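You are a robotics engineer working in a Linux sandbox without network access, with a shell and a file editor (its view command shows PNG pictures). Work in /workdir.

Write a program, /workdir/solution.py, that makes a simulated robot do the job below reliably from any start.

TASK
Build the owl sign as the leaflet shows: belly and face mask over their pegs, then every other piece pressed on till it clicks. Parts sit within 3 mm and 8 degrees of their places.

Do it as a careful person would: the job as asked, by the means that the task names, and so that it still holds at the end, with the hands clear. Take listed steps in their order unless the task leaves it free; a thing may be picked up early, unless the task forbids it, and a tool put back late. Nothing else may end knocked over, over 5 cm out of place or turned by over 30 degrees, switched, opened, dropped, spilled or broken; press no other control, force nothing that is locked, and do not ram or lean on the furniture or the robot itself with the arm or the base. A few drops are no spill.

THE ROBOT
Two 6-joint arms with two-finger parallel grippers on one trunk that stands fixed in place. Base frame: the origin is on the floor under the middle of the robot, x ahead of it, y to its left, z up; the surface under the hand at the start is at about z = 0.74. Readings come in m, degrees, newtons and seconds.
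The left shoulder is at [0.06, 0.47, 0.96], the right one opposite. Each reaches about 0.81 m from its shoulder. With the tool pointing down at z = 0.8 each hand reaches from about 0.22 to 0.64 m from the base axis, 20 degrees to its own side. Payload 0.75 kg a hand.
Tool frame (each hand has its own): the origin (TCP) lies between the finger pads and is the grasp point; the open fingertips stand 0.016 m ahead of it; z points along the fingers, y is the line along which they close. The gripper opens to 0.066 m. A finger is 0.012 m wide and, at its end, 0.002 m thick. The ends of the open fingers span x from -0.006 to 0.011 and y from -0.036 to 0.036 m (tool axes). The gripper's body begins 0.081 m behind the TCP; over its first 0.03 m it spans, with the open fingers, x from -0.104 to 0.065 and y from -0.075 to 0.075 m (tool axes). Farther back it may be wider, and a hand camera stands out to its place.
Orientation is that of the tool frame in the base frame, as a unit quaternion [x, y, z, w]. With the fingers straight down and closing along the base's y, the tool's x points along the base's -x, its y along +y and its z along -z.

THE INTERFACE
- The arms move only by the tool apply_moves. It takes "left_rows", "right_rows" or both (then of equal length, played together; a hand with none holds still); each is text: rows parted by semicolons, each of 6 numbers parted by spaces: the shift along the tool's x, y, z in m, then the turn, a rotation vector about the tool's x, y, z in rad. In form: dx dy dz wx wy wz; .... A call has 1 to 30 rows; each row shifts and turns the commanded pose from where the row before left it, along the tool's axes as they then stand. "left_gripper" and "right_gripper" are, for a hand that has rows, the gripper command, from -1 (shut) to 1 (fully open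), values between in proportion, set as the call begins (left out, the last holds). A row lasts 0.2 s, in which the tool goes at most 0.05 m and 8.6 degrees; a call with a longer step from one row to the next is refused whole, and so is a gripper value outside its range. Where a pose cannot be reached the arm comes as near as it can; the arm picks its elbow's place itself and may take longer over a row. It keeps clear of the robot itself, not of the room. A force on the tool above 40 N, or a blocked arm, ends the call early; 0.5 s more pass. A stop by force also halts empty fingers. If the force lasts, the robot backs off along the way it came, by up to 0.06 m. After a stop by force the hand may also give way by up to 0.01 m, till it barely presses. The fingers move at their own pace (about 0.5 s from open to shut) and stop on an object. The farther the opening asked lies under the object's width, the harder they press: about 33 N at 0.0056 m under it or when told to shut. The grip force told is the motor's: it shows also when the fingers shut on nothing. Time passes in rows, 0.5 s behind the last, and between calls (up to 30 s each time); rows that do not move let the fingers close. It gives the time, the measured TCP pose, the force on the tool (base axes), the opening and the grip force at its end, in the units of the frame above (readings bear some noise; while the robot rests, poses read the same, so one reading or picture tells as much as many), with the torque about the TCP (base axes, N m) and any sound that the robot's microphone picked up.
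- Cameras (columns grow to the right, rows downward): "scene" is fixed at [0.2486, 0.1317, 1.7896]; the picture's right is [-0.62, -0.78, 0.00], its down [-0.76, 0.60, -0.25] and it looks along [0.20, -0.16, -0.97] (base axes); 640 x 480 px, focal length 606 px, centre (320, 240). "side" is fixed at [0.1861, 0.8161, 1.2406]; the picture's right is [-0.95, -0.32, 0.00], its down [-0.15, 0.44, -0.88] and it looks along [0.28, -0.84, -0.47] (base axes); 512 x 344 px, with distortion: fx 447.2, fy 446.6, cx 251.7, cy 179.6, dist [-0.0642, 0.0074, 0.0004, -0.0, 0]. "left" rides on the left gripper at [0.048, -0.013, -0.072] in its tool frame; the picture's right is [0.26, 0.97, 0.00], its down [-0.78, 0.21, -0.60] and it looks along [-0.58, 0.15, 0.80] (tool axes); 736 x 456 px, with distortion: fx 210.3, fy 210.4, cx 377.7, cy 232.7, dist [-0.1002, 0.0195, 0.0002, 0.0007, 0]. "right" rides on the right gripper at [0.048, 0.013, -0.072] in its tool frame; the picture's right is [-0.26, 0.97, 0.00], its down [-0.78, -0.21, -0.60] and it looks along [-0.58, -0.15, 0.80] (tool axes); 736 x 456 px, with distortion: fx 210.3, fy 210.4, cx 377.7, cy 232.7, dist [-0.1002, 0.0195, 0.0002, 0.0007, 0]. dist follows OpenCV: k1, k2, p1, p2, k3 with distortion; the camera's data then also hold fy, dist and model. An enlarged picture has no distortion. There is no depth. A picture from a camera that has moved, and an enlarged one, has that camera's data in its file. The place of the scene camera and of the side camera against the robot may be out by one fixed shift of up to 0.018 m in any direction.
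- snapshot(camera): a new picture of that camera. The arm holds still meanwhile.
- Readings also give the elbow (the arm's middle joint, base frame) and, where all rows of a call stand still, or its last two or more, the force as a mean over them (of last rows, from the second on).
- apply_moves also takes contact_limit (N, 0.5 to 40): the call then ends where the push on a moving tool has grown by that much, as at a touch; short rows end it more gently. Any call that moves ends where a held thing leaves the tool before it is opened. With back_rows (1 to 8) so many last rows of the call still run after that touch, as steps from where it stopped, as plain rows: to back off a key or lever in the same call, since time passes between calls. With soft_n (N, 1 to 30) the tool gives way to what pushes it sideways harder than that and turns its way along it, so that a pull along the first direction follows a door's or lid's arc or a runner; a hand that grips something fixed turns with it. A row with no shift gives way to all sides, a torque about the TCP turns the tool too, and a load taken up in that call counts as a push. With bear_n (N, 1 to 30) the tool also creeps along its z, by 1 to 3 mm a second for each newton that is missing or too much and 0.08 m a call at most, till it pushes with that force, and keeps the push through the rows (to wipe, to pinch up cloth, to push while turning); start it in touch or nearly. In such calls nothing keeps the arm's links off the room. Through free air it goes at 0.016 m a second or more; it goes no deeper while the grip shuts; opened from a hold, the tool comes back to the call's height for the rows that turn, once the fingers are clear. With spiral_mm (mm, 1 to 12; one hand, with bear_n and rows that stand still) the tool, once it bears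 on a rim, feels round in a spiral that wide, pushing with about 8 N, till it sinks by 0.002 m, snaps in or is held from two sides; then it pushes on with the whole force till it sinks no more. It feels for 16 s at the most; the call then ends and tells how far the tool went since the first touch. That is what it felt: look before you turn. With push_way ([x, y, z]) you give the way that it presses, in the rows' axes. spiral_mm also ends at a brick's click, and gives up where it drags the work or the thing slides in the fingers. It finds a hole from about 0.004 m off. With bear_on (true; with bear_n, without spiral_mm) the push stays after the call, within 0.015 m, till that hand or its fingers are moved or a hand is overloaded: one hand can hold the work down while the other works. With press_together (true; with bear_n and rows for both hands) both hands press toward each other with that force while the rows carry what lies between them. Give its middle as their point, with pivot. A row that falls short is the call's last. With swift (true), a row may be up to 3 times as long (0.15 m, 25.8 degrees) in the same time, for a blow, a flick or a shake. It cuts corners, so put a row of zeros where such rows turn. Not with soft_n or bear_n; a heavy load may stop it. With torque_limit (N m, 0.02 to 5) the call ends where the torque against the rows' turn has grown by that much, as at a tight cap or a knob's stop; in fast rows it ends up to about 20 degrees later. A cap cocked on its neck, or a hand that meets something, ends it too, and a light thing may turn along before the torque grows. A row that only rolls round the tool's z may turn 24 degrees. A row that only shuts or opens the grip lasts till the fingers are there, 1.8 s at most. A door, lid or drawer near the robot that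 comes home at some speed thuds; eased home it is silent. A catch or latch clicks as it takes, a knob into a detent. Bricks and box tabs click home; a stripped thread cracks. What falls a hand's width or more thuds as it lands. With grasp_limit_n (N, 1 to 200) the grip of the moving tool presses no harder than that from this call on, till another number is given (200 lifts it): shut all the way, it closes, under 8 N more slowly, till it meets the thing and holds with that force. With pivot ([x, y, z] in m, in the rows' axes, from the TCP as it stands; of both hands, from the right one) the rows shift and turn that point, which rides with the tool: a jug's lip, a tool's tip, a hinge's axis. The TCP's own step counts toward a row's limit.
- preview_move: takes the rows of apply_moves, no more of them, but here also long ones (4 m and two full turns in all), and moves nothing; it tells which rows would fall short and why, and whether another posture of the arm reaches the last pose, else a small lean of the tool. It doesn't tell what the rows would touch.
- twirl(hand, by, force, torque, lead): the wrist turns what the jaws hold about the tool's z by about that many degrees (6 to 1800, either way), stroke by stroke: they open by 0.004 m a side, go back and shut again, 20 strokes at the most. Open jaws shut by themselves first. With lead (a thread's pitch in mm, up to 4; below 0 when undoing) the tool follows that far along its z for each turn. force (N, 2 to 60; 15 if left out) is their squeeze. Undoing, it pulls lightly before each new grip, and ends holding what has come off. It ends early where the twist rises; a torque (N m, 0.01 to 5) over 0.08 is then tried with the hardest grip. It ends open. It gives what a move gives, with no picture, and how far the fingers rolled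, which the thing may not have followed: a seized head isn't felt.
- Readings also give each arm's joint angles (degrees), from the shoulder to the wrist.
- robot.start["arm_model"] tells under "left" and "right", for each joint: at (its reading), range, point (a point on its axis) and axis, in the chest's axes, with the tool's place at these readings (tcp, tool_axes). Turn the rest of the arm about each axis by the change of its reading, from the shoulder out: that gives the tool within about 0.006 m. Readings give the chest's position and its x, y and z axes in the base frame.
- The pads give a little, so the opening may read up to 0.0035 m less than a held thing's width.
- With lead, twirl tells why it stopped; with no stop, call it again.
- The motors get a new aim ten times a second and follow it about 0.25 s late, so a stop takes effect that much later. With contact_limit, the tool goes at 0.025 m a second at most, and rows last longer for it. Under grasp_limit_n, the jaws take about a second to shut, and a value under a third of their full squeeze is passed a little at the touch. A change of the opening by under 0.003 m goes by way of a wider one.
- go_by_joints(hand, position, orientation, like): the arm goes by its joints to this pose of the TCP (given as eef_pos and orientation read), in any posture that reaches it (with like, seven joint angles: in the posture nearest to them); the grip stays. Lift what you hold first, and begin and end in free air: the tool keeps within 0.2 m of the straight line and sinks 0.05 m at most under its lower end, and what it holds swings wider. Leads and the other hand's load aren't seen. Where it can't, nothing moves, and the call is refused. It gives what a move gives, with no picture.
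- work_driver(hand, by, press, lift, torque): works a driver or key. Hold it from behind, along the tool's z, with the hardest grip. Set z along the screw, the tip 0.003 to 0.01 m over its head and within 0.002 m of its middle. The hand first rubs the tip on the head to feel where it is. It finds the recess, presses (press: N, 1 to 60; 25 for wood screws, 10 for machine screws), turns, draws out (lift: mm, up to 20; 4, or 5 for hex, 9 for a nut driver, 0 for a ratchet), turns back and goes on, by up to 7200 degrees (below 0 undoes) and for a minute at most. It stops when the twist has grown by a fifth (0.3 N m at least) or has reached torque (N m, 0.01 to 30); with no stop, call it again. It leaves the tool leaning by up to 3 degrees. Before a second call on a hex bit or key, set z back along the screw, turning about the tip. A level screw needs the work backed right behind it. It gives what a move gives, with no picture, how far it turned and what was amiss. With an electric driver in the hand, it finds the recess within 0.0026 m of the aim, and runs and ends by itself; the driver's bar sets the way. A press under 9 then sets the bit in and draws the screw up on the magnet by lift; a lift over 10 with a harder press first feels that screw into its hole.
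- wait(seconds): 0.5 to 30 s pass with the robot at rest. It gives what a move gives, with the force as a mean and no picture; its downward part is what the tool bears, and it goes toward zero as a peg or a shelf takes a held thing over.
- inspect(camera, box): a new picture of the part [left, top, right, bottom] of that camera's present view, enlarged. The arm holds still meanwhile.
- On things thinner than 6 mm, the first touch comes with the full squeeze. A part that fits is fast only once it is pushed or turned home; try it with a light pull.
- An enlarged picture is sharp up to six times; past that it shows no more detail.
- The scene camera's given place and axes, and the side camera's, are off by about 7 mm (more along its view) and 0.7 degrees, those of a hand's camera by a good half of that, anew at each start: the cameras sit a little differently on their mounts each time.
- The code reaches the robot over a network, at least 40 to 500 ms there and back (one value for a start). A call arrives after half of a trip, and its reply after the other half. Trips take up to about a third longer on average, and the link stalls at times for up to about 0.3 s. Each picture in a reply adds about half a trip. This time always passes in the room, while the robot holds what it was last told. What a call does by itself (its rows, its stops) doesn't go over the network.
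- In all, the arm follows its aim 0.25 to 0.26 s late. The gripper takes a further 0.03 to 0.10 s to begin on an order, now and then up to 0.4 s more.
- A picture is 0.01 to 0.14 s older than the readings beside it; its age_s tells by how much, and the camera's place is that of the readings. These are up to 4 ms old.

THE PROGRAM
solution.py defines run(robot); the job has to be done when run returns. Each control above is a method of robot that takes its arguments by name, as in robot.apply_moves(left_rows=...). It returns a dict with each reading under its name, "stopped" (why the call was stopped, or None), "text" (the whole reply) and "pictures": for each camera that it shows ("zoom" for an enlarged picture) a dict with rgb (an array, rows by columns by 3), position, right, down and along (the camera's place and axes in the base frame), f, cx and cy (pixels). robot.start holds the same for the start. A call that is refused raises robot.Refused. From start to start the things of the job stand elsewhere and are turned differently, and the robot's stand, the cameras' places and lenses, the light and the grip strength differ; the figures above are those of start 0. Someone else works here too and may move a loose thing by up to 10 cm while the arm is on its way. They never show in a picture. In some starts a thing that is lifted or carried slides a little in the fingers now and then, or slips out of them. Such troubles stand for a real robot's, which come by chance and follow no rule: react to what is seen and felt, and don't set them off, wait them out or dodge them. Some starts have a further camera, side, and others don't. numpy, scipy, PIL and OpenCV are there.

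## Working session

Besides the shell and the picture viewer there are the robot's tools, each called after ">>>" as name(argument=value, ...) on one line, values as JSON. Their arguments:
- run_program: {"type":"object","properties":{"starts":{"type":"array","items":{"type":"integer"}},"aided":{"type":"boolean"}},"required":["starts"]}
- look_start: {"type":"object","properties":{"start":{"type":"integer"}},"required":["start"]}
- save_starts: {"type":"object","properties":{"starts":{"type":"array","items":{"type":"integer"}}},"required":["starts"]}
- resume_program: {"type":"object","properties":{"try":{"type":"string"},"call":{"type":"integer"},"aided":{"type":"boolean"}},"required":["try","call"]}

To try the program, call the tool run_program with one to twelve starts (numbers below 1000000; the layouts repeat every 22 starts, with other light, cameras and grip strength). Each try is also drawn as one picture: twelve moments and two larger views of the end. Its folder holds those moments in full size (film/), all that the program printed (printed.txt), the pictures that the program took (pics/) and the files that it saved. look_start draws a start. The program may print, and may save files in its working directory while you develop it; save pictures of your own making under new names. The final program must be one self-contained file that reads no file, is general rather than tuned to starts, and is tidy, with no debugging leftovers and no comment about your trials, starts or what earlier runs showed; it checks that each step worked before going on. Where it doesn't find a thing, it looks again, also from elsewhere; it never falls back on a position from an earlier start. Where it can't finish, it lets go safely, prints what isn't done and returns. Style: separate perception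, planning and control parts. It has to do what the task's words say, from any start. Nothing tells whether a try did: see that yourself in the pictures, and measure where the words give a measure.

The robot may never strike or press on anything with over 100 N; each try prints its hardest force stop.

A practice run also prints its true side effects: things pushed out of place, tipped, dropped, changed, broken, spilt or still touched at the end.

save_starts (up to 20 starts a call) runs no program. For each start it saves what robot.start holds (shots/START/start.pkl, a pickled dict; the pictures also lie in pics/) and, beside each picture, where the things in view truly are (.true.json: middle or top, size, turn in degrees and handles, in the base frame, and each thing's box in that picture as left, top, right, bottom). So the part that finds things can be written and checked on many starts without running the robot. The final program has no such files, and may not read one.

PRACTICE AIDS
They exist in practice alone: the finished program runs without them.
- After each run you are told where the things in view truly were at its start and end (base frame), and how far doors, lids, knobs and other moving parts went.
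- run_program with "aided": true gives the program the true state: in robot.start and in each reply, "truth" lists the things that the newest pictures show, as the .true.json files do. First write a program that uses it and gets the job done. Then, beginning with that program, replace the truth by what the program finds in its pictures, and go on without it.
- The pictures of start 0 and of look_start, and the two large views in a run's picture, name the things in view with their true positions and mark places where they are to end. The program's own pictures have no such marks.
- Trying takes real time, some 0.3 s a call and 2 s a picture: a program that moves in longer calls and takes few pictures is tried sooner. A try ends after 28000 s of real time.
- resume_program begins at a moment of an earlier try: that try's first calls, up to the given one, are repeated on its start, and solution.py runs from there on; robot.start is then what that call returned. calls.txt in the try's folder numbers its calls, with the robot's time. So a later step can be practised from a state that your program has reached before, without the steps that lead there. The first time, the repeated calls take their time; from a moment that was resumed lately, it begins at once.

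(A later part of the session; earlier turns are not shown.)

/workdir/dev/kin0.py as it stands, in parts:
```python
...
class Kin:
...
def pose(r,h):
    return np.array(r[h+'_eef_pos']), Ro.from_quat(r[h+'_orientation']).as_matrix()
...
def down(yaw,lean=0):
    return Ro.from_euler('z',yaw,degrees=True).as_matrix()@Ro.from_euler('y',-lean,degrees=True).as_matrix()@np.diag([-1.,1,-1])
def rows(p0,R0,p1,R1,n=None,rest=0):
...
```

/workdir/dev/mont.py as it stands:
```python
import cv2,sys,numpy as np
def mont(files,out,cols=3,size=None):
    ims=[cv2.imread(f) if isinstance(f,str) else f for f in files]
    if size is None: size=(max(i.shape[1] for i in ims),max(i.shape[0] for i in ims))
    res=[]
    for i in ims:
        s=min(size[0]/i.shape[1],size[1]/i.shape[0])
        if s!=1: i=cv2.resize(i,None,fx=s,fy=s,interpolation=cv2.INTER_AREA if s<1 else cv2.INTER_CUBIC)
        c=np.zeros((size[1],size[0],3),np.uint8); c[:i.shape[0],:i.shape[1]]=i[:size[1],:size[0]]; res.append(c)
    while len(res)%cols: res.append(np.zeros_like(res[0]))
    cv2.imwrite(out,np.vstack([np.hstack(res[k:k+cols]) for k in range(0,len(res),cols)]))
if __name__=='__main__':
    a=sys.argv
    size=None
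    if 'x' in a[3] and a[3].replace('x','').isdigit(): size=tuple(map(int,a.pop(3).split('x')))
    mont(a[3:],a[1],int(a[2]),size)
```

>>> run_program(starts=[2,3,4,8])

```text
start 2: the program ran to its end; ended at 75 s after 73 calls; force stops 0; side effects: none; picture: runs/006_start2/film.png
truly, at the start (base frame, m): owl plaque middle [0.488, 0.025, 0.764], turned -90.0 degrees; owl belly middle [0.382, 0.293, 0.754], turned 98.0 degrees; owl face mask middle [0.619, 0.264, 0.754], turned 174.0 degrees; owl branch middle [0.628, -0.256, 0.754], turned 46.0 degrees; owl right wing middle [0.29, -0.015, 0.745], turned -58.0 degrees; owl left wing middle [0.487, 0.259, 0.754], turned 130.0 degrees; owl beak middle [0.392, -0.209, 0.754], turned 171.0 degrees; owl eye middle [0.312, -0.273, 0.745], turned 177.0 degrees; owl eye middle [0.457, -0.137, 0.754], turned 61.0 degrees; owl moon middle [0.345, 0.19, 0.75], turned 118.0 degrees; beige work board middle [0.493, 0.025, 0.744], turned -90.0 degrees
truly, at the end (base frame, m): owl plaque middle [0.488, 0.025, 0.764], turned -90.0 degrees; owl belly middle [0.382, 0.293, 0.754], turned 98.0 degrees; owl face mask middle [0.619, 0.264, 0.754], turned 174.0 degrees; owl branch middle [0.628, -0.256, 0.754], turned 46.0 degrees; owl right wing middle [0.29, -0.015, 0.745], turned -58.0 degrees; owl left wing middle [0.487, 0.259, 0.754], turned 130.0 degrees; owl beak middle [0.392, -0.209, 0.754], turned 171.0 degrees; owl eye middle [0.312, -0.273, 0.745], turned 177.0 degrees; owl eye middle [0.457, -0.137, 0.754], turned 61.0 degrees; owl moon middle [0.345, 0.19, 0.75], turned 118.0 degrees; beige work board middle [0.493, 0.025, 0.744], turned -90.0 degrees; owl sign leaflet middle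 [0.803, 0.055, 0.873], turned -92.0 degrees
md [440.  90. 850.] err [-0.5 -0.6 -0.5] dq [ 0.05 -0.    0.15  0.13 -0.28  0.18] F [0.3, -0.7, -0.1] fk [ 0.3  0.3 -0.5]
up    52.9 cmd [440.  90. 880.] err [ -4.    2.1 -11.5] dq [0.06 0.9  0.53 0.33 0.01 0.05] F [0.9, 0.7, -1.5] fk [ 0.1 -0.5  0.5]
down  53.8 cmd [440.  90. 850.] err [-0.4 -0.6  7. ] dq [ 0.04 -0.8   0.    0.16  0.41  0.14] F [0.7, 0.0, 1.0] fk [0.5 0.2 0.3]
rest  55.8 cmd [440.  90. 850.] err [-0.7 -0.2  5.6] dq [ 0.01 -0.71  0.12  0.24  0.31  0.06] F [-0.3, -0.5, 2.3] fk [ 0.3  0.3 -0.2]
up    56.7 cmd [440.  90. 880.] err [ -3.3   3.5 -13.7] dq [-0.04  1.05  0.72  0.1  -0.23 -0.02] F [0.4, -0.9, -2.1] fk [0.5 0.  0.4]
down  57.6 cmd [440.  90. 850.] err [0.7 0.1 7.6] dq [-0.08 -0.79 -0.16  0.06  0.6   0.09] F [0.5, -0.9, 0.8] fk [0.3 0.  0.1]
rest  59.5 cmd [440.  90. 850.] err [0.8 0.4 6.5] dq [-0.11 -0.71 -0.06  0.08  0.42  0.05] F [-0.3, 0.1, 1.3] fk [-0.1  0.  -0.2]
up    60.5 cmd [440.  90. 880.] err [ -1.8   2.  -12. ] dq [-0.08  1.24  0.02  0.24  0.21 -0.03] F [0.0, 0.0, -1.1] fk [0.4 0.1 0.3]
down  61.4 cmd [440.  90. 850.] err [ 1.9 -1.   8.4] dq [-0.08 -0.58 -0.7   0.07  0.93  0.08] F [0.3, -0.4, 1.5] fk [-0.1  0.3 -0.1]
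rest  63.3 cmd [440.  90. 850.] err [ 1.7 -0.8  7.7] dq [-0.08 -0.57 -0.57  0.07  0.79  0.08] F [0.1, 0.4, 1.8] fk [ 0.5 -0.3 -0.1]
up    64.2 cmd [440.  90. 880.] err [ -3.1   3.6 -13.2] dq [-0.11  0.99  0.72  0.26 -0.23 -0.07] F [0.6, -0.8, -1.9] fk [-0.1  0.3 -0.7]
slow  68.0 cmd [440.  90. 850.] err [ 1.8 -1.5  7. ] dq [-0.07 -0.43 -0.65  0.19  0.69  0.13] F [-0.3, -0.3, 1.1] fk [-0.3 -0.2  0.6]
yaw   69.1 cmd [440.  90. 850.] err [ 2.2 -0.8  5.8] dq [-0.13 -0.37 -0.5   0.1   0.44  0.12] F [0.8, 0.5, 0.7] fk [-0.2  0.5 -0.6]
yaw   70.0 cmd [440.  90. 850.] err [ 2.  -0.8  5. ] dq [-0.16 -0.25 -0.59  0.31  0.57 -0.13] F [-0.6, 0.1, 0.9] fk [ 0.3  0.5 -0.6]
yaw   71.0 cmd [440.  90. 850.] err [2.5 0.  4.7] dq [-0.2  -0.24 -0.53  0.05  0.54 -0.01] F [0.6, -0.2, 1.2] fk [ 0.3  0.2 -0.3]
yaw   71.9 cmd [440.  90. 850.] err [ 0.8 -1.6  4.6] dq [ 0.07 -0.28 -0.42 -0.05  0.39  0.33] F [-1.9, 1.8, 1.4] fk [ 0.5  0.3 -0.2]
yaw   73.0 cmd [440.  90. 850.] err [ 0.4 -3.2  4.2] dq [ 0.2  -0.21 -0.4   0.04  0.05  0.38] F [1.6, -0.2, 1.1] fk [0.2 0.3 0.1]
yaw   73.9 cmd [440.  90. 850.] err [-0.4 -3.   4. ] dq [ 0.29 -0.26 -0.29 -0.13  0.09  0.32] F [-0.4, 0.3, 0.2] fk [-0.1 -0.1  0.1]
yaw   74.8 cmd [440.  90. 850.] err [ 0.6 -2.   3.9] dq [ 0.01 -0.21 -0.38  0.4   0.23 -0.39] F [-0.4, 0.6, -0.4] fk [-0.2  0.1 -0.3]

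start 3: the program ran to its end; ended at 64 s after 73 calls; force stops 0; side effects: none; picture: runs/006_start3/film.png
truly, at the start (base frame, m): owl plaque middle [0.527, -0.024, 0.764], turned -89.0 degrees; owl belly middle [0.356, 0.193, 0.754], turned 16.0 degrees; owl face mask middle [0.463, 0.221, 0.754], turned 178.0 degrees; owl branch middle [0.627, -0.234, 0.754], turned 51.0 degrees; owl right wing middle [0.327, -0.202, 0.75], turned 70.0 degrees; owl left wing middle [0.459, 0.366, 0.754], turned -24.0 degrees; owl beak middle [0.3, -0.022, 0.745], turned -143.0 degrees; owl eye middle [0.425, -0.299, 0.754], turned -124.0 degrees; owl eye middle [0.355, -0.278, 0.753], turned -120.0 degrees; owl moon middle [0.697, 0.231, 0.745], turned -12.0 degrees; beige work board middle [0.493, 0.025, 0.744], turned -90.0 degrees
truly, at the end (base frame, m): owl plaque middle [0.527, -0.024, 0.764], turned -89.0 degrees; owl belly middle [0.356, 0.193, 0.754], turned 16.0 degrees; owl face mask middle [0.463, 0.221, 0.754], turned 178.0 degrees; owl branch middle [0.627, -0.234, 0.754], turned 51.0 degrees; owl right wing middle [0.327, -0.202, 0.75], turned 70.0 degrees; owl left wing middle [0.459, 0.366, 0.754], turned -24.0 degrees; owl beak middle [0.3, -0.022, 0.745], turned -143.0 degrees; owl eye middle [0.425, -0.299, 0.754], turned -124.0 degrees; owl eye middle [0.355, -0.278, 0.753], turned -120.0 degrees; owl moon middle [0.697, 0.231, 0.745], turned -12.0 degrees; beige work board middle [0.493, 0.025, 0.744], turned -90.0 degrees; owl sign leaflet middle [0.817, -0.068, 0.873], turned -88.0 degrees
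.] err [ 1.6 -0.6 -1.1] dq [-0.12  0.38 -0.44  0.18  0.09 -0.24] F [-0.2, 0.2, -0.6] fk [-0.3  0.4 -0.7]
up    45.1 cmd [440.  90. 880.] err [ -1.2   2.5 -13.9] dq [-0.07  1.41  0.13 -0.09 -0.07  0.06] F [0.2, -0.6, -1.4] fk [ 0.1 -0.   0.1]
down  45.9 cmd [440.  90. 850.] err [ 2.8 -2.3  5.9] dq [-0.08 -0.2  -0.76  0.16  0.37 -0.23] F [0.1, 0.1, 0.3] fk [-0.   0.6 -0.2]
rest  47.6 cmd [440.  90. 850.] err [ 2.5 -2.1  5.1] dq [-0.07 -0.19 -0.61  0.15  0.2  -0.22] F [-0.3, -0.8, 1.4] fk [0.1 0.5 0.1]
up    48.4 cmd [440.  90. 880.] err [ -1.8   2.6 -15.3] dq [-0.03  1.45  0.36 -0.11 -0.35  0.12] F [0.6, 0.2, -1.4] fk [0.2 0.4 0.1]
down  49.2 cmd [440.  90. 850.] err [ 2.3 -1.9  6.9] dq [-0.07 -0.4  -0.62  0.15  0.43 -0.22] F [0.3, -0.3, 1.2] fk [0.3 0.3 0.1]
rest  51.0 cmd [440.  90. 850.] err [ 2.2 -1.7  6. ] dq [-0.08 -0.36 -0.51  0.16  0.27 -0.23] F [-0.3, 0.0, 1.3] fk [ 0.1  0.4 -0.4]
up    51.8 cmd [440.  90. 880.] err [ -2.1   2.5 -14.5] dq [-0.06  1.39  0.29  0.11 -0.15 -0.04] F [1.3, -0.4, -2.0] fk [-0.3 -0.1  0.1]
down  52.5 cmd [440.  90. 850.] err [ 0.9 -4.3  8. ] dq [ 0.22 -0.41 -0.84  0.13  0.6   0.2 ] F [0.9, -0.6, 1.1] fk [-0.1  0.6 -0.2]
rest  54.3 cmd [440.  90. 850.] err [ 0.8 -4.   6.5] dq [ 0.21 -0.32 -0.68  0.14  0.34  0.18] F [-0.6, -0.6, 1.3] fk [-0.1  0.4  0. ]
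up    55.1 cmd [440.  90. 880.] err [ -3.5   0.9 -14.2] dq [ 0.2   1.38  0.23 -0.   -0.09  0.28] F [-0.9, 0.5, -1.9] fk [-0.   0.   0.3]
slow  58.7 cmd [440.  90. 850.] err [ 1.6 -2.5  6.7] dq [ 0.02 -0.46 -0.44  0.2   0.15 -0.16] F [0.6, 0.2, 1.2] fk [-0.5 -0.2 -0.2]
yaw   59.5 cmd [440.  90. 850.] err [ 2.7 -1.4  6. ] dq [-0.08 -0.39 -0.41 -0.07  0.07  0.01] F [0.6, -0.7, 0.2] fk [-0.4 -0.3  0.2]
yaw   60.3 cmd [440.  90. 850.] err [ 2.6 -1.   5.5] dq [-0.24 -0.39 -0.33  0.5   0.02 -0.52] F [-0.8, -1.3, 1.1] fk [ 0.  -0.3  0.7]
yaw   61.0 cmd [440.  90. 850.] err [ 2.4 -1.   5.5] dq [-0.15 -0.4  -0.32  0.19  0.05 -0.35] F [0.7, 0.6, -0.1] fk [-0.   0.2  0.2]
yaw   61.9 cmd [440.  90. 850.] err [ 2.3 -1.1  5.3] dq [ 0.01 -0.39 -0.27 -0.42 -0.02  0.36] F [0.9, -0.8, 1.3] fk [ 0.1 -0.1  0.5]
yaw   62.6 cmd [440.  90. 850.] err [ 0.7 -2.4  4.5] dq [ 0.16 -0.32 -0.25 -0.14 -0.04  0.34] F [-1.0, 0.4, 1.5] fk [0.1 0.3 0.2]
yaw   63.4 cmd [440.  90. 850.] err [ 0.3 -2.5  4.3] dq [ 0.3  -0.28 -0.32 -0.55  0.12  0.7 ] F [-0.6, 0.3, 1.6] fk [0.1 0.  0.4]
yaw   64.3 cmd [440.  90. 850.] err [ 0.1 -2.   3.1] dq [ 0.22 -0.2  -0.24 -0.31  0.08  0.48] F [-0.8, 0.5, 1.2] fk [-0.1 -0.2  0.5]

start 4: the program ran to its end; ended at 68 s after 73 calls; force stops 0; side effects: none; picture: runs/006_start4/film.png
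truly, at the start (base frame, m): owl plaque middle [0.494, -0.037, 0.764], turned -2.0 degrees; owl belly middle [0.622, 0.351, 0.754], turned -7.0 degrees; owl face mask middle [0.409, 0.357, 0.754], turned 83.0 degrees; owl branch middle [0.344, -0.306, 0.749], turned 88.0 degrees; owl right wing middle [0.644, -0.254, 0.751], turned -104.0 degrees; owl left wing middle [0.348, 0.208, 0.752], turned 102.0 degrees; owl beak middle [0.291, -0.068, 0.745], turned -56.0 degrees; owl eye middle [0.532, -0.209, 0.754], turned 63.0 degrees; owl eye middle [0.545, -0.271, 0.754], turned -173.0 degrees; owl moon middle [0.565, 0.132, 0.754], turned -151.0 degrees; beige work board middle [0.493, 0.025, 0.744], turned -90.0 degrees
truly, at the end (base frame, m): owl plaque middle [0.494, -0.037, 0.764], turned -2.0 degrees; owl belly middle [0.622, 0.351, 0.754], turned -7.0 degrees; owl face mask middle [0.409, 0.357, 0.754], turned 83.0 degrees; owl branch middle [0.344, -0.306, 0.749], turned 88.0 degrees; owl right wing middle [0.644, -0.254, 0.751], turned -104.0 degrees; owl left wing middle [0.348, 0.208, 0.752], turned 102.0 degrees; owl beak middle [0.291, -0.068, 0.745], turned -56.0 degrees; owl eye middle [0.532, -0.209, 0.754], turned 63.0 degrees; owl eye middle [0.545, -0.271, 0.754], turned -173.0 degrees; owl moon middle [0.565, 0.132, 0.754], turned -151.0 degrees; beige work board middle [0.493, 0.025, 0.744], turned -90.0 degrees; owl sign leaflet middle [0.79, 0.079, 0.873], turned -91.0 degrees
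rr [-0.5 -1.5 -1.2] dq [-0.01  0.23 -0.15  0.67 -0.08 -0.45] F [0.0, 0.0, -0.9] fk [0.  0.4 0.3]
up    47.7 cmd [440.  90. 880.] err [ -3.5   1.5 -15.3] dq [-0.    1.39  0.46  0.59 -0.34 -0.28] F [0.4, -0.2, -1.1] fk [-0.1  0.4 -0.4]
down  48.5 cmd [440.  90. 850.] err [ 0.8 -2.6  4.9] dq [-0.01 -0.22 -0.58  0.61  0.41 -0.34] F [0.7, -1.0, 0.7] fk [-0.   0.2 -0.2]
rest  50.3 cmd [440.  90. 850.] err [ 0.8 -2.7  4. ] dq [-0.   -0.12 -0.55  0.61  0.29 -0.34] F [-0.1, -0.5, 1.4] fk [ 0.1  0.2 -0.1]
up    51.1 cmd [440.  90. 880.] err [ -3.6   1.8 -16.8] dq [-0.03  1.48  0.62  0.63 -0.59 -0.43] F [0.3, 0.5, -1.4] fk [0.  0.1 0.7]
down  52.0 cmd [440.  90. 850.] err [ 0.7 -2.5  3.9] dq [-0.01 -0.15 -0.48  0.61  0.25 -0.35] F [-0.1, -0.5, 0.6] fk [-0.1  0.3  0.3]
rest  53.8 cmd [440.  90. 850.] err [ 0.8 -2.3  3.2] dq [-0.04 -0.1  -0.42  0.63  0.14 -0.38] F [-0.5, -0.8, 0.9] fk [-0.5  0.4 -0.4]
up    54.6 cmd [440.  90. 880.] err [ -2.8   1.1 -16.2] dq [-0.03  1.61  0.27  0.61 -0.37 -0.31] F [0.1, -0.4, -1.8] fk [-0.3  0.3 -0.2]
down  55.5 cmd [440.  90. 850.] err [ 1.3 -2.9  5. ] dq [-0.03 -0.13 -0.75  0.62  0.5  -0.37] F [0.3, 0.1, 1.5] fk [-0.1  0.1 -0.2]
rest  57.3 cmd [440.  90. 850.] err [ 1.3 -2.9  4.1] dq [-0.03 -0.05 -0.71  0.62  0.37 -0.37] F [-0.4, -0.9, 0.8] fk [ 0.  -0.  -0.1]
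up    58.1 cmd [440.  90. 880.] err [ -2.4   0.8 -15.6] dq [-0.04  1.64  0.09  0.61 -0.22 -0.32] F [0.1, -0.4, -1.3] fk [ 0.3 -0.4  0.8]
slow  61.8 cmd [440.  90. 850.] err [ 1.1 -2.5  5.4] dq [-0.03 -0.29 -0.54  0.55  0.34 -0.33] F [0.9, -1.0, 0.7] fk [-0.2  0.   0.2]
yaw   62.6 cmd [440.  90. 850.] err [ 1.5 -1.5  4.2] dq [-0.12 -0.21 -0.44  0.5   0.25 -0.24] F [-0.5, 0.0, 1.5] fk [-0.3  0.4 -0.1]
yaw   63.4 cmd [440.  90. 850.] err [ 2.2 -0.5  3.8] dq [-0.28 -0.19 -0.39  0.62  0.22 -0.22] F [-0.4, 0.0, -0.5] fk [-0.   0.3  0.3]
yaw   64.2 cmd [440.  90. 850.] err [ 1.4 -1.3  3.7] dq [-0.19 -0.17 -0.42  0.77  0.26 -0.61] F [-0.3, 0.3, 0.2] fk [-0.4 -0.1  0.4]
yaw   65.1 cmd [440.  90. 850.] err [ 0.8 -1.7  3.4] dq [-0.08 -0.18 -0.33  0.61  0.15 -0.39] F [0.7, 0.3, 0.4] fk [0.2 0.4 0.7]
yaw   65.9 cmd [440.  90. 850.] err [-0.1 -2.4  3.2] dq [ 0.11 -0.13 -0.4   0.32  0.29 -0.  ] F [-0.2, 0.4, 0.5] fk [0.3 0.3 0.9]
yaw   66.7 cmd [440.  90. 850.] err [-0.6 -2.8  3.1] dq [ 0.2  -0.15 -0.33  0.24  0.2  -0.11] F [0.3, -0.6, 1.0] fk [-0.6  0.4 -0.5]
yaw   67.5 cmd [440.  90. 850.] err [-0.1 -2.6  3. ] dq [ 0.1  -0.16 -0.26  0.41  0.01  0.05] F [0.0, -0.3, 0.8] fk [-0.4 -0.1 -0.2]

start 8: the program ran to its end; ended at 67 s after 73 calls; force stops 0; side effects: none; picture: runs/006_start8/film.png
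truly, at the start (base frame, m): owl plaque middle [0.488, 0.025, 0.764], turned -90.0 degrees; owl belly middle [0.352, 0.198, 0.752], turned 4.0 degrees; owl face mask middle [0.633, 0.368, 0.753], turned 80.0 degrees; owl branch middle [0.566, -0.264, 0.754], turned 81.0 degrees; owl right wing middle [0.312, -0.162, 0.745], turned -16.0 degrees; owl left wing middle [0.435, 0.192, 0.754], turned -4.0 degrees; owl beak middle [0.667, 0.118, 0.745], turned 55.0 degrees; owl eye middle [0.382, -0.371, 0.745], turned -88.0 degrees; owl eye middle [0.496, -0.255, 0.754], turned -175.0 degrees; owl moon middle [0.545, 0.402, 0.745], turned 126.0 degrees; beige work board middle [0.493, 0.025, 0.744], turned -90.0 degrees
truly, at the end (base frame, m): owl plaque middle [0.488, 0.025, 0.764], turned -90.0 degrees; owl belly middle [0.352, 0.198, 0.752], turned 4.0 degrees; owl face mask middle [0.633, 0.368, 0.753], turned 80.0 degrees; owl branch middle [0.566, -0.264, 0.754], turned 81.0 degrees; owl right wing middle [0.312, -0.162, 0.745], turned -16.0 degrees; owl left wing middle [0.435, 0.192, 0.754], turned -4.0 degrees; owl beak middle [0.667, 0.118, 0.745], turned 55.0 degrees; owl eye middle [0.382, -0.371, 0.745], turned -88.0 degrees; owl eye middle [0.496, -0.255, 0.754], turned -175.0 degrees; owl moon middle [0.545, 0.402, 0.745], turned 126.0 degrees; beige work board middle [0.493, 0.025, 0.744], turned -90.0 degrees; owl sign leaflet middle [0.814, 0.013, 0.873], turned -86.0 degrees
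[ 0.  -1.4 -0.5] dq [ 0.06  0.16 -0.15  0.18 -0.14 -0.06] F [0.1, -0.2, -0.3] fk [-0.   0.2 -0.5]
up    46.6 cmd [440.  90. 880.] err [ -2.4   1.3 -12.2] dq [ 0.1   1.2   0.17 -0.06 -0.05  0.11] F [0.7, -0.3, -0.7] fk [ 0.3 -0.4  0.7]
down  47.5 cmd [440.  90. 850.] err [ 0.9 -2.4  6.6] dq [ 0.06 -0.39 -0.64  0.22  0.63 -0.13] F [-0.2, 0.2, 0.3] fk [0.3 0.  0.1]
rest  49.3 cmd [440.  90. 850.] err [ 1.  -2.3  6. ] dq [ 0.04 -0.34 -0.6   0.23  0.55 -0.15] F [0.0, 0.2, 1.2] fk [ 0.3 -0.2 -0.1]
up    50.1 cmd [440.  90. 880.] err [ -2.3   1.1 -12.2] dq [ 0.07  1.21  0.16  0.08 -0.1   0.11] F [1.4, 0.2, -2.7] fk [ 0.3 -0.3  0.2]
down  50.9 cmd [440.  90. 850.] err [ 1.  -2.3  7.1] dq [ 0.1  -0.41 -0.72 -0.    0.79  0.2 ] F [-0.4, -0.9, 1.8] fk [ 0.4 -0.3  0.1]
rest  52.7 cmd [440.  90. 850.] err [ 0.9 -2.6  6.3] dq [ 0.13 -0.32 -0.72 -0.02  0.7   0.25] F [0.1, -0.5, 1.5] fk [ 0.2  0.4 -0.5]
up    53.5 cmd [440.  90. 880.] err [ -2.6   1.1 -11.8] dq [ 0.1   1.14  0.2   0.07 -0.07  0.14] F [0.9, 0.4, -2.2] fk [ 0.2  0.1 -0.7]
down  54.3 cmd [440.  90. 850.] err [ 0.4 -1.9  6.9] dq [ 0.12 -0.52 -0.49 -0.01  0.67  0.22] F [0.1, -0.7, 1.7] fk [ 0.1  0.2 -0.4]
rest  56.1 cmd [440.  90. 850.] err [ 0.1 -1.8  6.4] dq [ 0.13 -0.52 -0.38 -0.02  0.56  0.25] F [0.1, 0.2, 1.3] fk [ 0.5  0.1 -0.3]
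up    56.9 cmd [440.  90. 880.] err [ -3.1   2.1 -13. ] dq [ 0.1   1.08  0.55 -0.08 -0.32  0.23] F [0.3, -0.8, -1.3] fk [-0.1 -0.1 -0.6]
slow  60.5 cmd [440.  90. 850.] err [ 0.7 -2.2  5.9] dq [ 0.06 -0.38 -0.51  0.22  0.5  -0.13] F [-0.1, 0.1, 2.1] fk [ 0.2  0.1 -0.6]
yaw   61.5 cmd [440.  90. 850.] err [ 1.  -1.9  4.7] dq [-0.03 -0.31 -0.34  0.42  0.16 -0.21] F [-0.9, 1.2, 1.0] fk [ 0.2 -0.1 -0.1]
yaw   62.4 cmd [440.  90. 850.] err [ 1.2 -0.9  3.9] dq [-0.05 -0.33 -0.14  0.11 -0.01  0.08] F [0.7, -0.7, 0.7] fk [ 0.2 -0.5  0.3]
yaw   63.2 cmd [440.  90. 850.] err [0.6 0.1 3. ] dq [-0.12 -0.25 -0.18  0.3   0.36 -0.09] F [-0.4, 0.7, 0.6] fk [ 0.7 -0.  -0.1]
yaw   64.0 cmd [440.  90. 850.] err [-0.5 -1.4  2.9] dq [ 0.11 -0.26 -0.11  0.13  0.15 -0.26] F [-1.6, 0.7, 0.9] fk [ 0.3  0.  -0. ]
yaw   64.8 cmd [440.  90. 850.] err [-0.5 -1.5  2.9] dq [ 0.23 -0.25 -0.13 -0.31  0.16  0.63] F [0.5, 0.3, 1.4] fk [-0.4 -0.2 -0.5]
yaw   65.7 cmd [440.  90. 850.] err [-0.8 -1.7  2.7] dq [ 0.12 -0.22 -0.15  0.28  0.2   0.04] F [-1.0, -0.4, 0.4] fk [ 0.3  0.4 -0.3]
yaw   66.5 cmd [440.  90. 850.] err [-1.2 -2.2  2.5] dq [ 0.31 -0.22 -0.1  -0.24  0.08  0.32] F [-0.2, -0.9, 0.5] fk [ 0.4  0.6 -0.1]
```

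```bash
cd /workdir; d=$(ls -d runs/* | tail -1); ls runs; cat $d/printed.txt
```

```text
003_start5
004_start6
005_start7
006_start2
006_start3
006_start4
006_start8
go    2.1 cmd [440.  90. 850.] err [ 0.1 -0.8  5.7] dq [ 0.17 -0.63 -0.   -0.49  0.17  0.59] F [0.6, -0.6, 1.2] fk [ 0.5  0.3 -0.1]
rad   2.9 cmd [441.4  88.6 850. ] err [-1.5  0.2  1.6] dq [ 0.12 -0.44  0.48 -0.08 -0.23  0.16] F [-1.5, 2.0, 0.1] fk [-0.3 -0.2 -0. ]
rad   3.7 cmd [442.8  87.2 850. ] err [-1.7 -0.5  1.9] dq [ 0.16 -0.43  0.42  0.03 -0.22  0.24] F [-2.3, 1.8, 0.0] fk [ 0.5  0.6 -0.4]
rad   4.5 cmd [444.2  85.8 850. ] err [-1.6 -0.1  1.9] dq [ 0.11 -0.47  0.5   0.06 -0.26  0.18] F [-2.2, 2.3, -0.3] fk [ 0.3  0.2 -0.1]
rad   5.3 cmd [445.7  84.3 850. ] err [-1.2 -0.7  2.5] dq [ 0.13 -0.39  0.21  0.05 -0.06  0.2 ] F [-2.1, 2.1, -0.4] fk [ 0.4  0.3 -0.2]
rad   6.1 cmd [447.1  82.9 850. ] err [-1.5 -0.5  2.7] dq [ 0.14 -0.47  0.32  0.04 -0.09  0.21] F [-2.1, 2.4, 0.0] fk [ 0.4  0.4 -0.3]
rad   6.9 cmd [448.5  81.5 850. ] err [-1.5 -0.1  2.6] dq [ 0.13 -0.44  0.26 -0.04  0.09  0.26] F [-2.8, 2.0, 0.1] fk [0.4 0.  0.1]
rad   7.8 cmd [447.1  82.9 850. ] err [ 0.  -1.4  2.5] dq [ 0.11 -0.09 -0.36 -0.03  0.36  0.23] F [-0.1, -0.1, 0.2] fk [ 0.3 -0.1  0.2]
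rad   8.6 cmd [445.7  84.3 850. ] err [-0.4 -1.1 -0.6] dq [ 0.11  0.28 -0.45 -0.01  0.46  0.26] F [1.6, -1.1, 1.2] fk [0.3 0.  0.5]
rad   9.4 cmd [444.2  85.8 850. ] err [-1.  -0.1 -4.2] dq [ 0.06  0.57 -0.27  0.09  0.36  0.04] F [2.5, -1.9, -0.5] fk [ 0.  -0.1 -0. ]
rad   10.2 cmd [442.8  87.2 850. ] err [-1.  -0.4 -6.6] dq [ 0.09  0.95 -0.5   0.04  0.46  0.1 ] F [2.4, -2.3, -0.8] fk [-0.1  0.4 -0.3]
rad   11.0 cmd [441.4  88.6 850. ] err [-1.4  0.2 -9.4] dq [ 0.04  1.2  -0.4   0.19  0.32  0.  ] F [2.1, -2.6, -1.1] fk [-0.1  0.2 -0.5]
rad   11.8 cmd [440.  90. 850.] err [ -0.8  -0.3 -10.3] dq [ 0.08  1.44 -0.64  0.01  0.37  0.15] F [3.4, -2.7, -1.1] fk [-0.  -0.1  0.3]
rad   12.6 cmd [438.6  91.4 850. ] err [-1.4  0.3 -9.7] dq [ 0.08  1.25 -0.41  0.01  0.33  0.15] F [3.0, -2.4, -1.2] fk [ 0.1 -0.1  0.2]
rad   13.4 cmd [437.2  92.8 850. ] err [ -1.3   0.2 -10. ] dq [ 0.08  1.31 -0.44  0.01  0.31  0.15] F [2.9, -2.7, -0.9] fk [-0.1 -0.2 -0.2]
rad   14.2 cmd [435.8  94.2 850. ] err [-1.4  0.4 -9. ] dq [ 0.07  1.18 -0.42  0.02  0.42  0.14] F [1.6, -3.1, -0.9] fk [ 0.  -0.5  0.3]
rad   15.1 cmd [437.2  92.8 850. ] err [-2.7  1.6 -8.5] dq [ 0.04  0.81  0.13  0.2   0.19 -0.01] F [0.0, 0.5, -2.0] fk [-0.1 -0.3 -0.2]
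rad   15.8 cmd [438.6  91.4 850. ] err [-2.2  1.2 -6.4] dq [ 0.05  0.5   0.34  0.09 -0.19  0.03] F [-1.6, 0.8, -0.7] fk [-0.3 -0.2 -0.1]
rad   16.7 cmd [440.  90. 850.] err [-2.3  1.1 -4. ] dq [ 0.09  0.22  0.35  0.01 -0.02  0.12] F [-1.0, 0.9, -1.0] fk [-0.4  0.1 -0.4]
tan   17.5 cmd [441.4  91.4 850. ] err [-2.6 -1.2 -2.2] dq [ 0.32  0.17  0.11 -0.11  0.01  0.53] F [-2.3, 2.1, -0.3] fk [ 0.6  0.2 -0.1]
tan   18.3 cmd [442.8  92.8 850. ] err [-2.2 -0.9 -2.3] dq [ 0.26  0.19  0.09 -0.09  0.01  0.46] F [0.1, 0.5, -0.9] fk [-0.  -0.3  0. ]
tan   19.1 cmd [444.2  94.2 850. ] err [-1.9 -0.6 -1.9] dq [ 0.21  0.15  0.08 -0.06  0.06  0.39] F [-1.0, 1.2, 0.1] fk [ 0.3 -0.4  0.1]
tan   19.9 cmd [445.7  95.7 850. ] err [-1.5 -0.8 -2.2] dq [ 0.15  0.18  0.14  0.08 -0.19  0.2 ] F [-0.5, 0.6, -0.1] fk [0.  0.  0.4]
tan   20.7 cmd [447.1  97.1 850. ] err [-2.3 -1.2 -1.9] dq [ 0.23  0.15  0.09  0.13 -0.    0.14] F [-0.6, -0.9, 0.0] fk [-0.1 -0.5  0.1]
tan   21.5 cmd [448.5  98.5 850. ] err [-2.2 -1.2 -1.8] dq [ 0.29  0.11  0.15 -0.16 -0.1   0.49] F [-1.3, 0.0, -0.3] fk [ 0.2 -0.   0. ]
tan   22.3 cmd [447.1  97.1 850. ] err [-0.8  0.2 -1.7] dq [ 0.05  0.11  0.13 -0.03 -0.08  0.17] F [-0.6, 1.0, -0.6] fk [ 0.2 -0.  -0.1]
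tan   23.1 cmd [445.7  95.7 850. ] err [ 0.5  1.4 -1.6] dq [-0.22  0.15  0.01  0.29  0.07 -0.16] F [-1.9, 1.4, 0.0] fk [ 0.3  0.2 -0.2]
tan   23.9 cmd [444.2  94.2 850. ] err [ 0.6  1.  -1.8] dq [-0.18  0.23 -0.08  0.27  0.09 -0.1 ] F [-0.7, 0.7, -0.6] fk [ 0.3 -0.2  0.6]
tan   24.7 cmd [442.8  92.8 850. ] err [ 0.2  0.5 -1.5] dq [-0.1   0.21 -0.1   0.2   0.13  0.13] F [-1.2, 1.3, -1.0] fk [ 0.3 -0.1  0.3]
tan   25.6 cmd [441.4  91.4 850. ] err [ 0.6  0.9 -1.6] dq [-0.21  0.2  -0.05  0.43  0.04 -0.13] F [-1.0, 0.5, -0.8] fk [ 0.2 -0.3  0.4]
tan   26.4 cmd [440.  90. 850.] err [ 0.5  0.4 -1.3] dq [-0.17  0.22 -0.15  0.4   0.12 -0.06] F [-0.5, 0.6, -0.5] fk [ 0.  -0.1  0.1]
tan   27.2 cmd [438.6  88.6 850. ] err [ 0.7  1.  -1.2] dq [-0.19  0.18 -0.11  0.26  0.17  0.  ] F [-0.4, 1.2, -1.0] fk [ 0.7  0.2 -0. ]
tan   28.0 cmd [437.2  87.2 850. ] err [ 0.5  0.7 -1.4] dq [-0.15  0.21 -0.12  0.24  0.15  0.05] F [0.3, 0.2, 0.7] fk [0.5 0.1 0.2]
tan   28.8 cmd [435.8  85.8 850. ] err [ 0.4  0.6 -1.3] dq [-0.14  0.2  -0.13  0.23  0.16  0.07] F [1.1, -0.6, -0.5] fk [ 0.3 -0.1  0.1]
tan   29.6 cmd [437.2  87.2 850. ] err [-1.  -0.8 -1.3] dq [ 0.1   0.2  -0.14  0.14  0.17  0.26] F [0.7, -0.8, 0.7] fk [ 0.3 -0.1  0.1]
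tan   30.4 cmd [438.6  88.6 850. ] err [-1.4 -1.3 -1.5] dq [ 0.16  0.23 -0.15  0.17  0.15  0.04] F [0.0, -0.9, 0.0] fk [-0.3 -0.1  0.1]
tan   31.2 cmd [440.  90. 850.] err [-1.1 -0.6 -1.2] dq [ 0.08  0.15 -0.07  0.18  0.14  0.07] F [-0.1, -0.3, -0.1] fk [ 0.4  0.1 -0.2]
z     32.0 cmd [440.  90. 852.] err [-1.5 -0.3 -3.4] dq [0.12 0.35 0.01 0.09 0.04 0.1 ] F [-1.1, 0.9, -0.9] fk [ 0.5  0.1 -0.1]
z     32.9 cmd [440.  90. 854.] err [-2.   0.1 -5.7] dq [ 0.19  0.55  0.12 -0.2  -0.07  0.36] F [0.9, -1.0, -0.9] fk [ 0.6  0.1 -0. ]
z     33.7 cmd [440.  90. 856.] err [-2.6  0.8 -7.7] dq [ 0.15  0.67  0.28 -0.05 -0.15  0.22] F [-0.4, 1.0, -1.0] fk [ 0.5  0.1 -0.3]
z     34.5 cmd [440.  90. 858.] err [-3.   1.2 -9.9] dq [ 0.16  0.89  0.31 -0.08 -0.14  0.24] F [-1.0, 0.4, -2.0] fk [ 0.2  0.4 -0.5]
z     35.3 cmd [440.  90. 860.] err [ -3.1   1.3 -11.3] dq [ 0.16  1.11  0.14 -0.09  0.07  0.19] F [0.2, 0.4, -1.6] fk [0.3 0.3 0.5]
z     36.1 cmd [440.  90. 862.] err [ -3.4   1.6 -13.2] dq [ 0.14  1.26  0.27 -0.02 -0.09  0.13] F [0.4, -0.5, -1.8] fk [0.2 0.5 0.2]
z     36.9 cmd [440.  90. 860.] err [ -3.2   1.5 -10.8] dq [ 0.13  1.08  0.07 -0.01  0.29  0.11] F [0.1, 0.5, -1.3] fk [0.4 0.2 0.4]
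z     37.7 cmd [440.  90. 858.] err [-2.6  1.  -8.1] dq [ 0.14  0.79  0.09 -0.07  0.17  0.22] F [0.9, -2.3, -1.3] fk [ 0.2  0.2 -0.1]
z     38.5 cmd [440.  90. 856.] err [-1.9  0.5 -5.6] dq [ 0.11  0.59 -0.04 -0.03  0.24  0.17] F [1.6, -2.3, -0.5] fk [ 0.2 -0.  -0.3]
z     39.4 cmd [440.  90. 854.] err [-1.6 -0.4 -3.3] dq [ 0.16  0.41 -0.15 -0.03  0.29  0.21] F [0.2, -1.2, -0.4] fk [0.5 0.3 0.6]
z     40.2 cmd [440.  90. 852.] err [-0.7 -0.4 -0.9] dq [ 0.11  0.19 -0.23 -0.13  0.36  0.19] F [-0.1, 0.5, 0.7] fk [ 0.3 -0.4  0.6]
z     41.0 cmd [440.  90. 850.] err [ 0.  -1.5  1.6] dq [ 0.1   0.04 -0.43  0.07  0.41  0.05] F [1.7, -1.0, 1.1] fk [-0.1  0.4 -0.2]
z     41.8 cmd [440.  90. 848.] err [ 0.4 -1.8  3.6] dq [ 0.08 -0.19 -0.39  0.12  0.33 -0.05] F [0.5, -1.2, 1.4] fk [-0.   0.2  0.1]
z     42.6 cmd [440.  90. 846.] err [ 0.6 -2.   5.5] dq [ 0.08 -0.32 -0.57  0.12  0.64 -0.05] F [0.4, 0.1, 0.7] fk [ 0.2 -0.   0.4]
z     43.4 cmd [440.  90. 844.] err [ 0.7 -2.3  6.3] dq [ 0.07 -0.42 -0.53  0.22  0.56 -0.12] F [0.0, -0.3, 0.9] fk [ 0.5 -0.1  0.6]
z     44.2 cmd [440.  90. 846.] err [ 0.6 -2.2  4.1] dq [ 0.07 -0.23 -0.39  0.22  0.22 -0.12] F [-0.5, -0.8, 0.6] fk [ 0.1  0.4 -0.7]
z     45.0 cmd [440.  90. 848.] err [ 0.5 -2.   1.9] dq [ 0.06 -0.05 -0.22  0.22 -0.12 -0.13] F [0.0, 0.4, -0.2] fk [-0.1  0.4 -0.7]
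z     45.8 cmd [440.  90. 850.] err [ 0.  -1.4 -0.5] dq [ 0.06  0.16 -0.15  0.18 -0.14 -0.06] F [0.1, -0.2, -0.3] fk [-0.   0.2 -0.5]
up    46.6 cmd [440.  90. 880.] err [ -2.4   1.3 -12.2] dq [ 0.1   1.2   0.17 -0.06 -0.05  0.11] F [0.7, -0.3, -0.7] fk [ 0.3 -0.4  0.7]
down  47.5 cmd [440.  90. 850.] err [ 0.9 -2.4  6.6] dq [ 0.06 -0.39 -0.64  0.22  0.63 -0.13] F [-0.2, 0.2, 0.3] fk [0.3 0.  0.1]
rest  49.3 cmd [440.  90. 850.] err [ 1.  -2.3  6. ] dq [ 0.04 -0.34 -0.6   0.23  0.55 -0.15] F [0.0, 0.2, 1.2] fk [ 0.3 -0.2 -0.1]
up    50.1 cmd [440.  90. 880.] err [ -2.3   1.1 -12.2] dq [ 0.07  1.21  0.16  0.08 -0.1   0.11] F [1.4, 0.2, -2.7] fk [ 0.3 -0.3  0.2]
down  50.9 cmd [440.  90. 850.] err [ 1.  -2.3  7.1] dq [ 0.1  -0.41 -0.72 -0.    0.79  0.2 ] F [-0.4, -0.9, 1.8] fk [ 0.4 -0.3  0.1]
rest  52.7 cmd [440.  90. 850.] err [ 0.9 -2.6  6.3] dq [ 0.13 -0.32 -0.72 -0.02  0.7   0.25] F [0.1, -0.5, 1.5] fk [ 0.2  0.4 -0.5]
up    53.5 cmd [440.  90. 880.] err [ -2.6   1.1 -11.8] dq [ 0.1   1.14  0.2   0.07 -0.07  0.14] F [0.9, 0.4, -2.2] fk [ 0.2  0.1 -0.7]
down  54.3 cmd [440.  90. 850.] err [ 0.4 -1.9  6.9] dq [ 0.12 -0.52 -0.49 -0.01  0.67  0.22] F [0.1, -0.7, 1.7] fk [ 0.1  0.2 -0.4]
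rest  56.1 cmd [440.  90. 850.] err [ 0.1 -1.8  6.4] dq [ 0.13 -0.52 -0.38 -0.02  0.56  0.25] F [0.1, 0.2, 1.3] fk [ 0.5  0.1 -0.3]
up    56.9 cmd [440.  90. 880.] err [ -3.1   2.1 -13. ] dq [ 0.1   1.08  0.55 -0.08 -0.32  0.23] F [0.3, -0.8, -1.3] fk [-0.1 -0.1 -0.6]
slow  60.5 cmd [440.  90. 850.] err [ 0.7 -2.2  5.9] dq [ 0.06 -0.38 -0.51  0.22  0.5  -0.13] F [-0.1, 0.1, 2.1] fk [ 0.2  0.1 -0.6]
yaw   61.5 cmd [440.  90. 850.] err [ 1.  -1.9  4.7] dq [-0.03 -0.31 -0.34  0.42  0.16 -0.21] F [-0.9, 1.2, 1.0] fk [ 0.2 -0.1 -0.1]
yaw   62.4 cmd [440.  90. 850.] err [ 1.2 -0.9  3.9] dq [-0.05 -0.33 -0.14  0.11 -0.01  0.08] F [0.7, -0.7, 0.7] fk [ 0.2 -0.5  0.3]
yaw   63.2 cmd [440.  90. 850.] err [0.6 0.1 3. ] dq [-0.12 -0.25 -0.18  0.3   0.36 -0.09] F [-0.4, 0.7, 0.6] fk [ 0.7 -0.  -0.1]
yaw   64.0 cmd [440.  90. 850.] err [-0.5 -1.4  2.9] dq [ 0.11 -0.26 -0.11  0.13  0.15 -0.26] F [-1.6, 0.7, 0.9] fk [ 0.3  0.  -0. ]
yaw   64.8 cmd [440.  90. 850.] err [-0.5 -1.5  2.9] dq [ 0.23 -0.25 -0.13 -0.31  0.16  0.63] F [0.5, 0.3, 1.4] fk [-0.4 -0.2 -0.5]
yaw   65.7 cmd [440.  90. 850.] err [-0.8 -1.7  2.7] dq [ 0.12 -0.22 -0.15  0.28  0.2   0.04] F [-1.0, -0.4, 0.4] fk [ 0.3  0.4 -0.3]
yaw   66.5 cmd [440.  90. 850.] err [-1.2 -2.2  2.5] dq [ 0.31 -0.22 -0.1  -0.24  0.08  0.32] F [-0.2, -0.9, 0.5] fk [ 0.4  0.6 -0.1]
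```

```bash
cd /workdir; cat dev/kin0.py > solution.py; cat >> solution.py <<'E'
log=[]
def proj(p, X):
    d=np.array(X)-p['position']
    z=d@p['along']
    return p['cx']+p['f']*(d@p['right'])/z, p['cy']+p['f']*(d@p['down'])/z
def run(robot):
    s=robot.start
    cmd={h:pose(s,h) for h in('left','right')}
    K={h:Kin(s,h) for h in cmd}
    def mv(h,p,R,**k):
        p=np.array(p,float)
        r=robot.apply_moves(**{h+'_rows':rows(*cmd[h],p,R,rest=1)},**k)
        cmd[h]=(p,R)
        return r
    def zoom(c,u,v,w,name):
        W,H={'scene':(640,480),'side':(512,344)}.get(c,(736,456))
        h=w*H/W
        u=min(max(u,w),W-w);v=min(max(v,h),H-h)
        z=robot.inspect(camera=c,box=[round(u-w),round(v-h),round(u+w),round(v+h)]); z['name']=name; z['cam']=c; log.append(z)
    mv('left',[0.25,0.5,1.05],down(0)); mv('right',[0.25,-0.5,1.05],down(0))
    r=robot.snapshot(camera='scene'); r['name']='wide'; r['cam']='scene'; log.append(r)
    cam=r['pictures']['scene']
    for th in r['truth']:
        if th['name'] in('beige work board','owl sign leaflet'): continue
        u,v=proj(cam,th['centre'])
        if 'plaque' in th['name']:
            P=np.array(th['centre']); yaw=th['yaw']
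            k=cam['f']/(cam['position'][2]-.76)
            zoom('scene',u,v,k*.21,th['name'])
            for du,dv in((-1,-1),(1,-1),(-1,1),(1,1),(0,0)):
                zoom('scene',u+du*k*.06,v+dv*k*.07,53,th['name'])
            u,v=proj(s['pictures']['side'],P)
            zoom('side',u,v,80,th['name'])
        else: zoom('scene',u,v,53,th['name'])
    h='left'
    for a,lean in((0,20),(60,15),(110,-10),(165,-25)):
        y=-52+a
        R=down(y,lean); p=np.array([P[0]-.03,P[1]+.05,.83])
        if a==0: mv(h,p+[0,0,.1],R,left_gripper=-1)
        mv(h,p,R)
        r=robot.snapshot(camera=h); r['name']='wide'; r['cam']=h; log.append(r)
        zoom(h,378,110,184,'owl plaque')
        u,v=proj(r['pictures'][h],P)
        zoom(h,u,v,70,'owl plaque')
    pickle.dump(log,open('log.pkl','wb'))
E
```

```text
(no output)
```

>>> run_program(starts=[0,10,17,20], aided=true)

```text
start 0: the program ran to its end; ended at 27 s after 36 calls; force stops 0; side effects: none; picture: runs/007_start0/film.png
truly, at the start (base frame, m): owl plaque middle [0.371, 0.017, 0.764], turned -93.0 degrees; owl belly middle [0.545, 0.197, 0.754], turned 134.0 degrees; owl face mask middle [0.401, 0.286, 0.754], turned 154.0 degrees; owl branch middle [0.543, -0.17, 0.754], turned -11.0 degrees; owl right wing middle [0.3, -0.156, 0.745], turned 35.0 degrees; owl left wing middle [0.643, 0.329, 0.745], turned 171.0 degrees; owl beak middle [0.507, -0.317, 0.754], turned -47.0 degrees; owl eye middle [0.381, -0.287, 0.754], turned 115.0 degrees; owl eye middle [0.52, -0.246, 0.754], turned 80.0 degrees; owl moon middle [0.521, 0.33, 0.754], turned 85.0 degrees; beige work board middle [0.487, 0.016, 0.744], turned -87.0 degrees
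truly, at the end (base frame, m): owl plaque middle [0.371, 0.017, 0.764], turned -93.0 degrees; owl belly middle [0.545, 0.197, 0.754], turned 134.0 degrees; owl face mask middle [0.401, 0.286, 0.754], turned 154.0 degrees; owl branch middle [0.543, -0.17, 0.754], turned -11.0 degrees; owl right wing middle [0.3, -0.156, 0.745], turned 35.0 degrees; owl left wing middle [0.643, 0.329, 0.745], turned 171.0 degrees; owl beak middle [0.507, -0.317, 0.754], turned -47.0 degrees; owl eye middle [0.381, -0.287, 0.754], turned 115.0 degrees; owl eye middle [0.52, -0.246, 0.754], turned 80.0 degrees; owl moon middle [0.521, 0.33, 0.754], turned 85.0 degrees; beige work board middle [0.487, 0.016, 0.744], turned -87.0 degrees

start 10: the program ran to its end; ended at 34 s after 36 calls; force stops 0; side effects: none; picture: runs/007_start10/film.png
truly, at the start (base frame, m): owl plaque middle [0.368, 0.075, 0.764], turned 6.0 degrees; owl belly middle [0.597, 0.402, 0.745], turned -60.0 degrees; owl face mask middle [0.574, 0.241, 0.754], turned 77.0 degrees; owl branch middle [0.527, -0.259, 0.754], turned 27.0 degrees; owl right wing middle [0.664, -0.133, 0.745], turned -10.0 degrees; owl left wing middle [0.604, 0.056, 0.754], turned -120.0 degrees; owl beak middle [0.297, -0.26, 0.745], turned 176.0 degrees; owl eye middle [0.374, -0.137, 0.754], turned -78.0 degrees; owl eye middle [0.377, -0.198, 0.754], turned -154.0 degrees; owl moon middle [0.666, 0.139, 0.745], turned 13.0 degrees; beige work board middle [0.493, 0.025, 0.744], turned -90.0 degrees
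truly, at the end (base frame, m): owl plaque middle [0.368, 0.075, 0.764], turned 6.0 degrees; owl belly middle [0.597, 0.402, 0.745], turned -60.0 degrees; owl face mask middle [0.574, 0.241, 0.754], turned 77.0 degrees; owl branch middle [0.527, -0.259, 0.754], turned 27.0 degrees; owl right wing middle [0.664, -0.133, 0.745], turned -10.0 degrees; owl left wing middle [0.604, 0.056, 0.754], turned -120.0 degrees; owl beak middle [0.297, -0.26, 0.745], turned 176.0 degrees; owl eye middle [0.374, -0.137, 0.754], turned -78.0 degrees; owl eye middle [0.377, -0.198, 0.754], turned -154.0 degrees; owl moon middle [0.666, 0.139, 0.745], turned 13.0 degrees; beige work board middle [0.493, 0.025, 0.744], turned -90.0 degrees

start 17: the program ran to its end; ended at 29 s after 36 calls; force stops 0; side effects: none; picture: runs/007_start17/film.png
truly, at the start (base frame, m): owl plaque middle [0.416, -0.009, 0.764], turned 170.0 degrees; owl belly middle [0.61, 0.002, 0.754], turned 32.0 degrees; owl face mask middle [0.609, 0.139, 0.754], turned 77.0 degrees; owl branch middle [0.539, -0.313, 0.754], turned 83.0 degrees; owl right wing middle [0.287, -0.295, 0.745], turned 10.0 degrees; owl left wing middle [0.393, 0.239, 0.754], turned 109.0 degrees; owl beak middle [0.343, -0.317, 0.752], turned 169.0 degrees; owl eye middle [0.443, -0.169, 0.754], turned -83.0 degrees; owl eye middle [0.586, -0.164, 0.754], turned -31.0 degrees; owl moon middle [0.481, 0.319, 0.754], turned -70.0 degrees; beige work board middle [0.494, 0.002, 0.744], turned -92.0 degrees
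truly, at the end (base frame, m): owl plaque middle [0.416, -0.009, 0.764], turned 170.0 degrees; owl belly middle [0.61, 0.002, 0.754], turned 32.0 degrees; owl face mask middle [0.609, 0.139, 0.754], turned 77.0 degrees; owl branch middle [0.539, -0.313, 0.754], turned 83.0 degrees; owl right wing middle [0.287, -0.295, 0.745], turned 10.0 degrees; owl left wing middle [0.393, 0.239, 0.754], turned 109.0 degrees; owl beak middle [0.343, -0.317, 0.752], turned 169.0 degrees; owl eye middle [0.443, -0.169, 0.754], turned -83.0 degrees; owl eye middle [0.586, -0.164, 0.754], turned -31.0 degrees; owl moon middle [0.481, 0.319, 0.754], turned -70.0 degrees; beige work board middle [0.494, 0.002, 0.744], turned -92.0 degrees; owl sign leaflet middle [0.809, 0.048, 0.873], turned -88.0 degrees

start 20: the program ran to its end; ended at 21 s after 36 calls; force stops 0; side effects: none; picture: runs/007_start20/film.png
truly, at the start (base frame, m): owl plaque middle [0.409, 0.039, 0.764], turned -2.0 degrees; owl belly middle [0.31, 0.255, 0.745], turned 43.0 degrees; owl face mask middle [0.642, 0.269, 0.751], turned 60.0 degrees; owl branch middle [0.407, -0.367, 0.745], turned 21.0 degrees; owl right wing middle [0.424, -0.218, 0.754], turned 178.0 degrees; owl left wing middle [0.514, 0.382, 0.751], turned -178.0 degrees; owl beak middle [0.515, -0.302, 0.754], turned -48.0 degrees; owl eye middle [0.592, -0.058, 0.754], turned 129.0 degrees; owl eye middle [0.348, -0.154, 0.751], turned -163.0 degrees; owl moon middle [0.523, 0.269, 0.754], turned -87.0 degrees; beige work board middle [0.493, 0.025, 0.744], turned -90.0 degrees
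truly, at the end (base frame, m): owl plaque middle [0.409, 0.039, 0.764], turned -2.0 degrees; owl belly middle [0.31, 0.255, 0.745], turned 43.0 degrees; owl face mask middle [0.642, 0.269, 0.751], turned 60.0 degrees; owl branch middle [0.407, -0.367, 0.745], turned 21.0 degrees; owl right wing middle [0.424, -0.218, 0.754], turned 178.0 degrees; owl left wing middle [0.514, 0.382, 0.751], turned -178.0 degrees; owl beak middle [0.515, -0.302, 0.754], turned -48.0 degrees; owl eye middle [0.592, -0.058, 0.754], turned 129.0 degrees; owl eye middle [0.348, -0.154, 0.751], turned -163.0 degrees; owl moon middle [0.523, 0.269, 0.754], turned -87.0 degrees; beige work board middle [0.493, 0.025, 0.744], turned -90.0 degrees; owl sign leaflet middle [0.828, 0.047, 0.873], turned -90.0 degrees
```

```bash
cd /workdir; python3 - <<'E'
import pickle,cv2,sys
sys.path.insert(0,'dev')
from mont import mont
L=pickle.load(open('runs/007_start0/log.pkl','rb'))
ims=[list(r['pictures'].values())[0]['rgb'][:,:,::-1].copy() for r in L if r['cam'] in('left','side')]
print(len(ims),[i.shape for i in ims])
mont([ims[k] for k in (0,2,3,5,6,8,9,11,12)],'view/a.png',3,(640,400))
E
```

```text
13 [(346, 512, 3), (456, 736, 3), (454, 736, 3), (454, 736, 3), (456, 736, 3), (454, 736, 3), (454, 736, 3), (456, 736, 3), (454, 736, 3), (454, 736, 3), (456, 736, 3), (454, 736, 3), (454, 736, 3)]
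```

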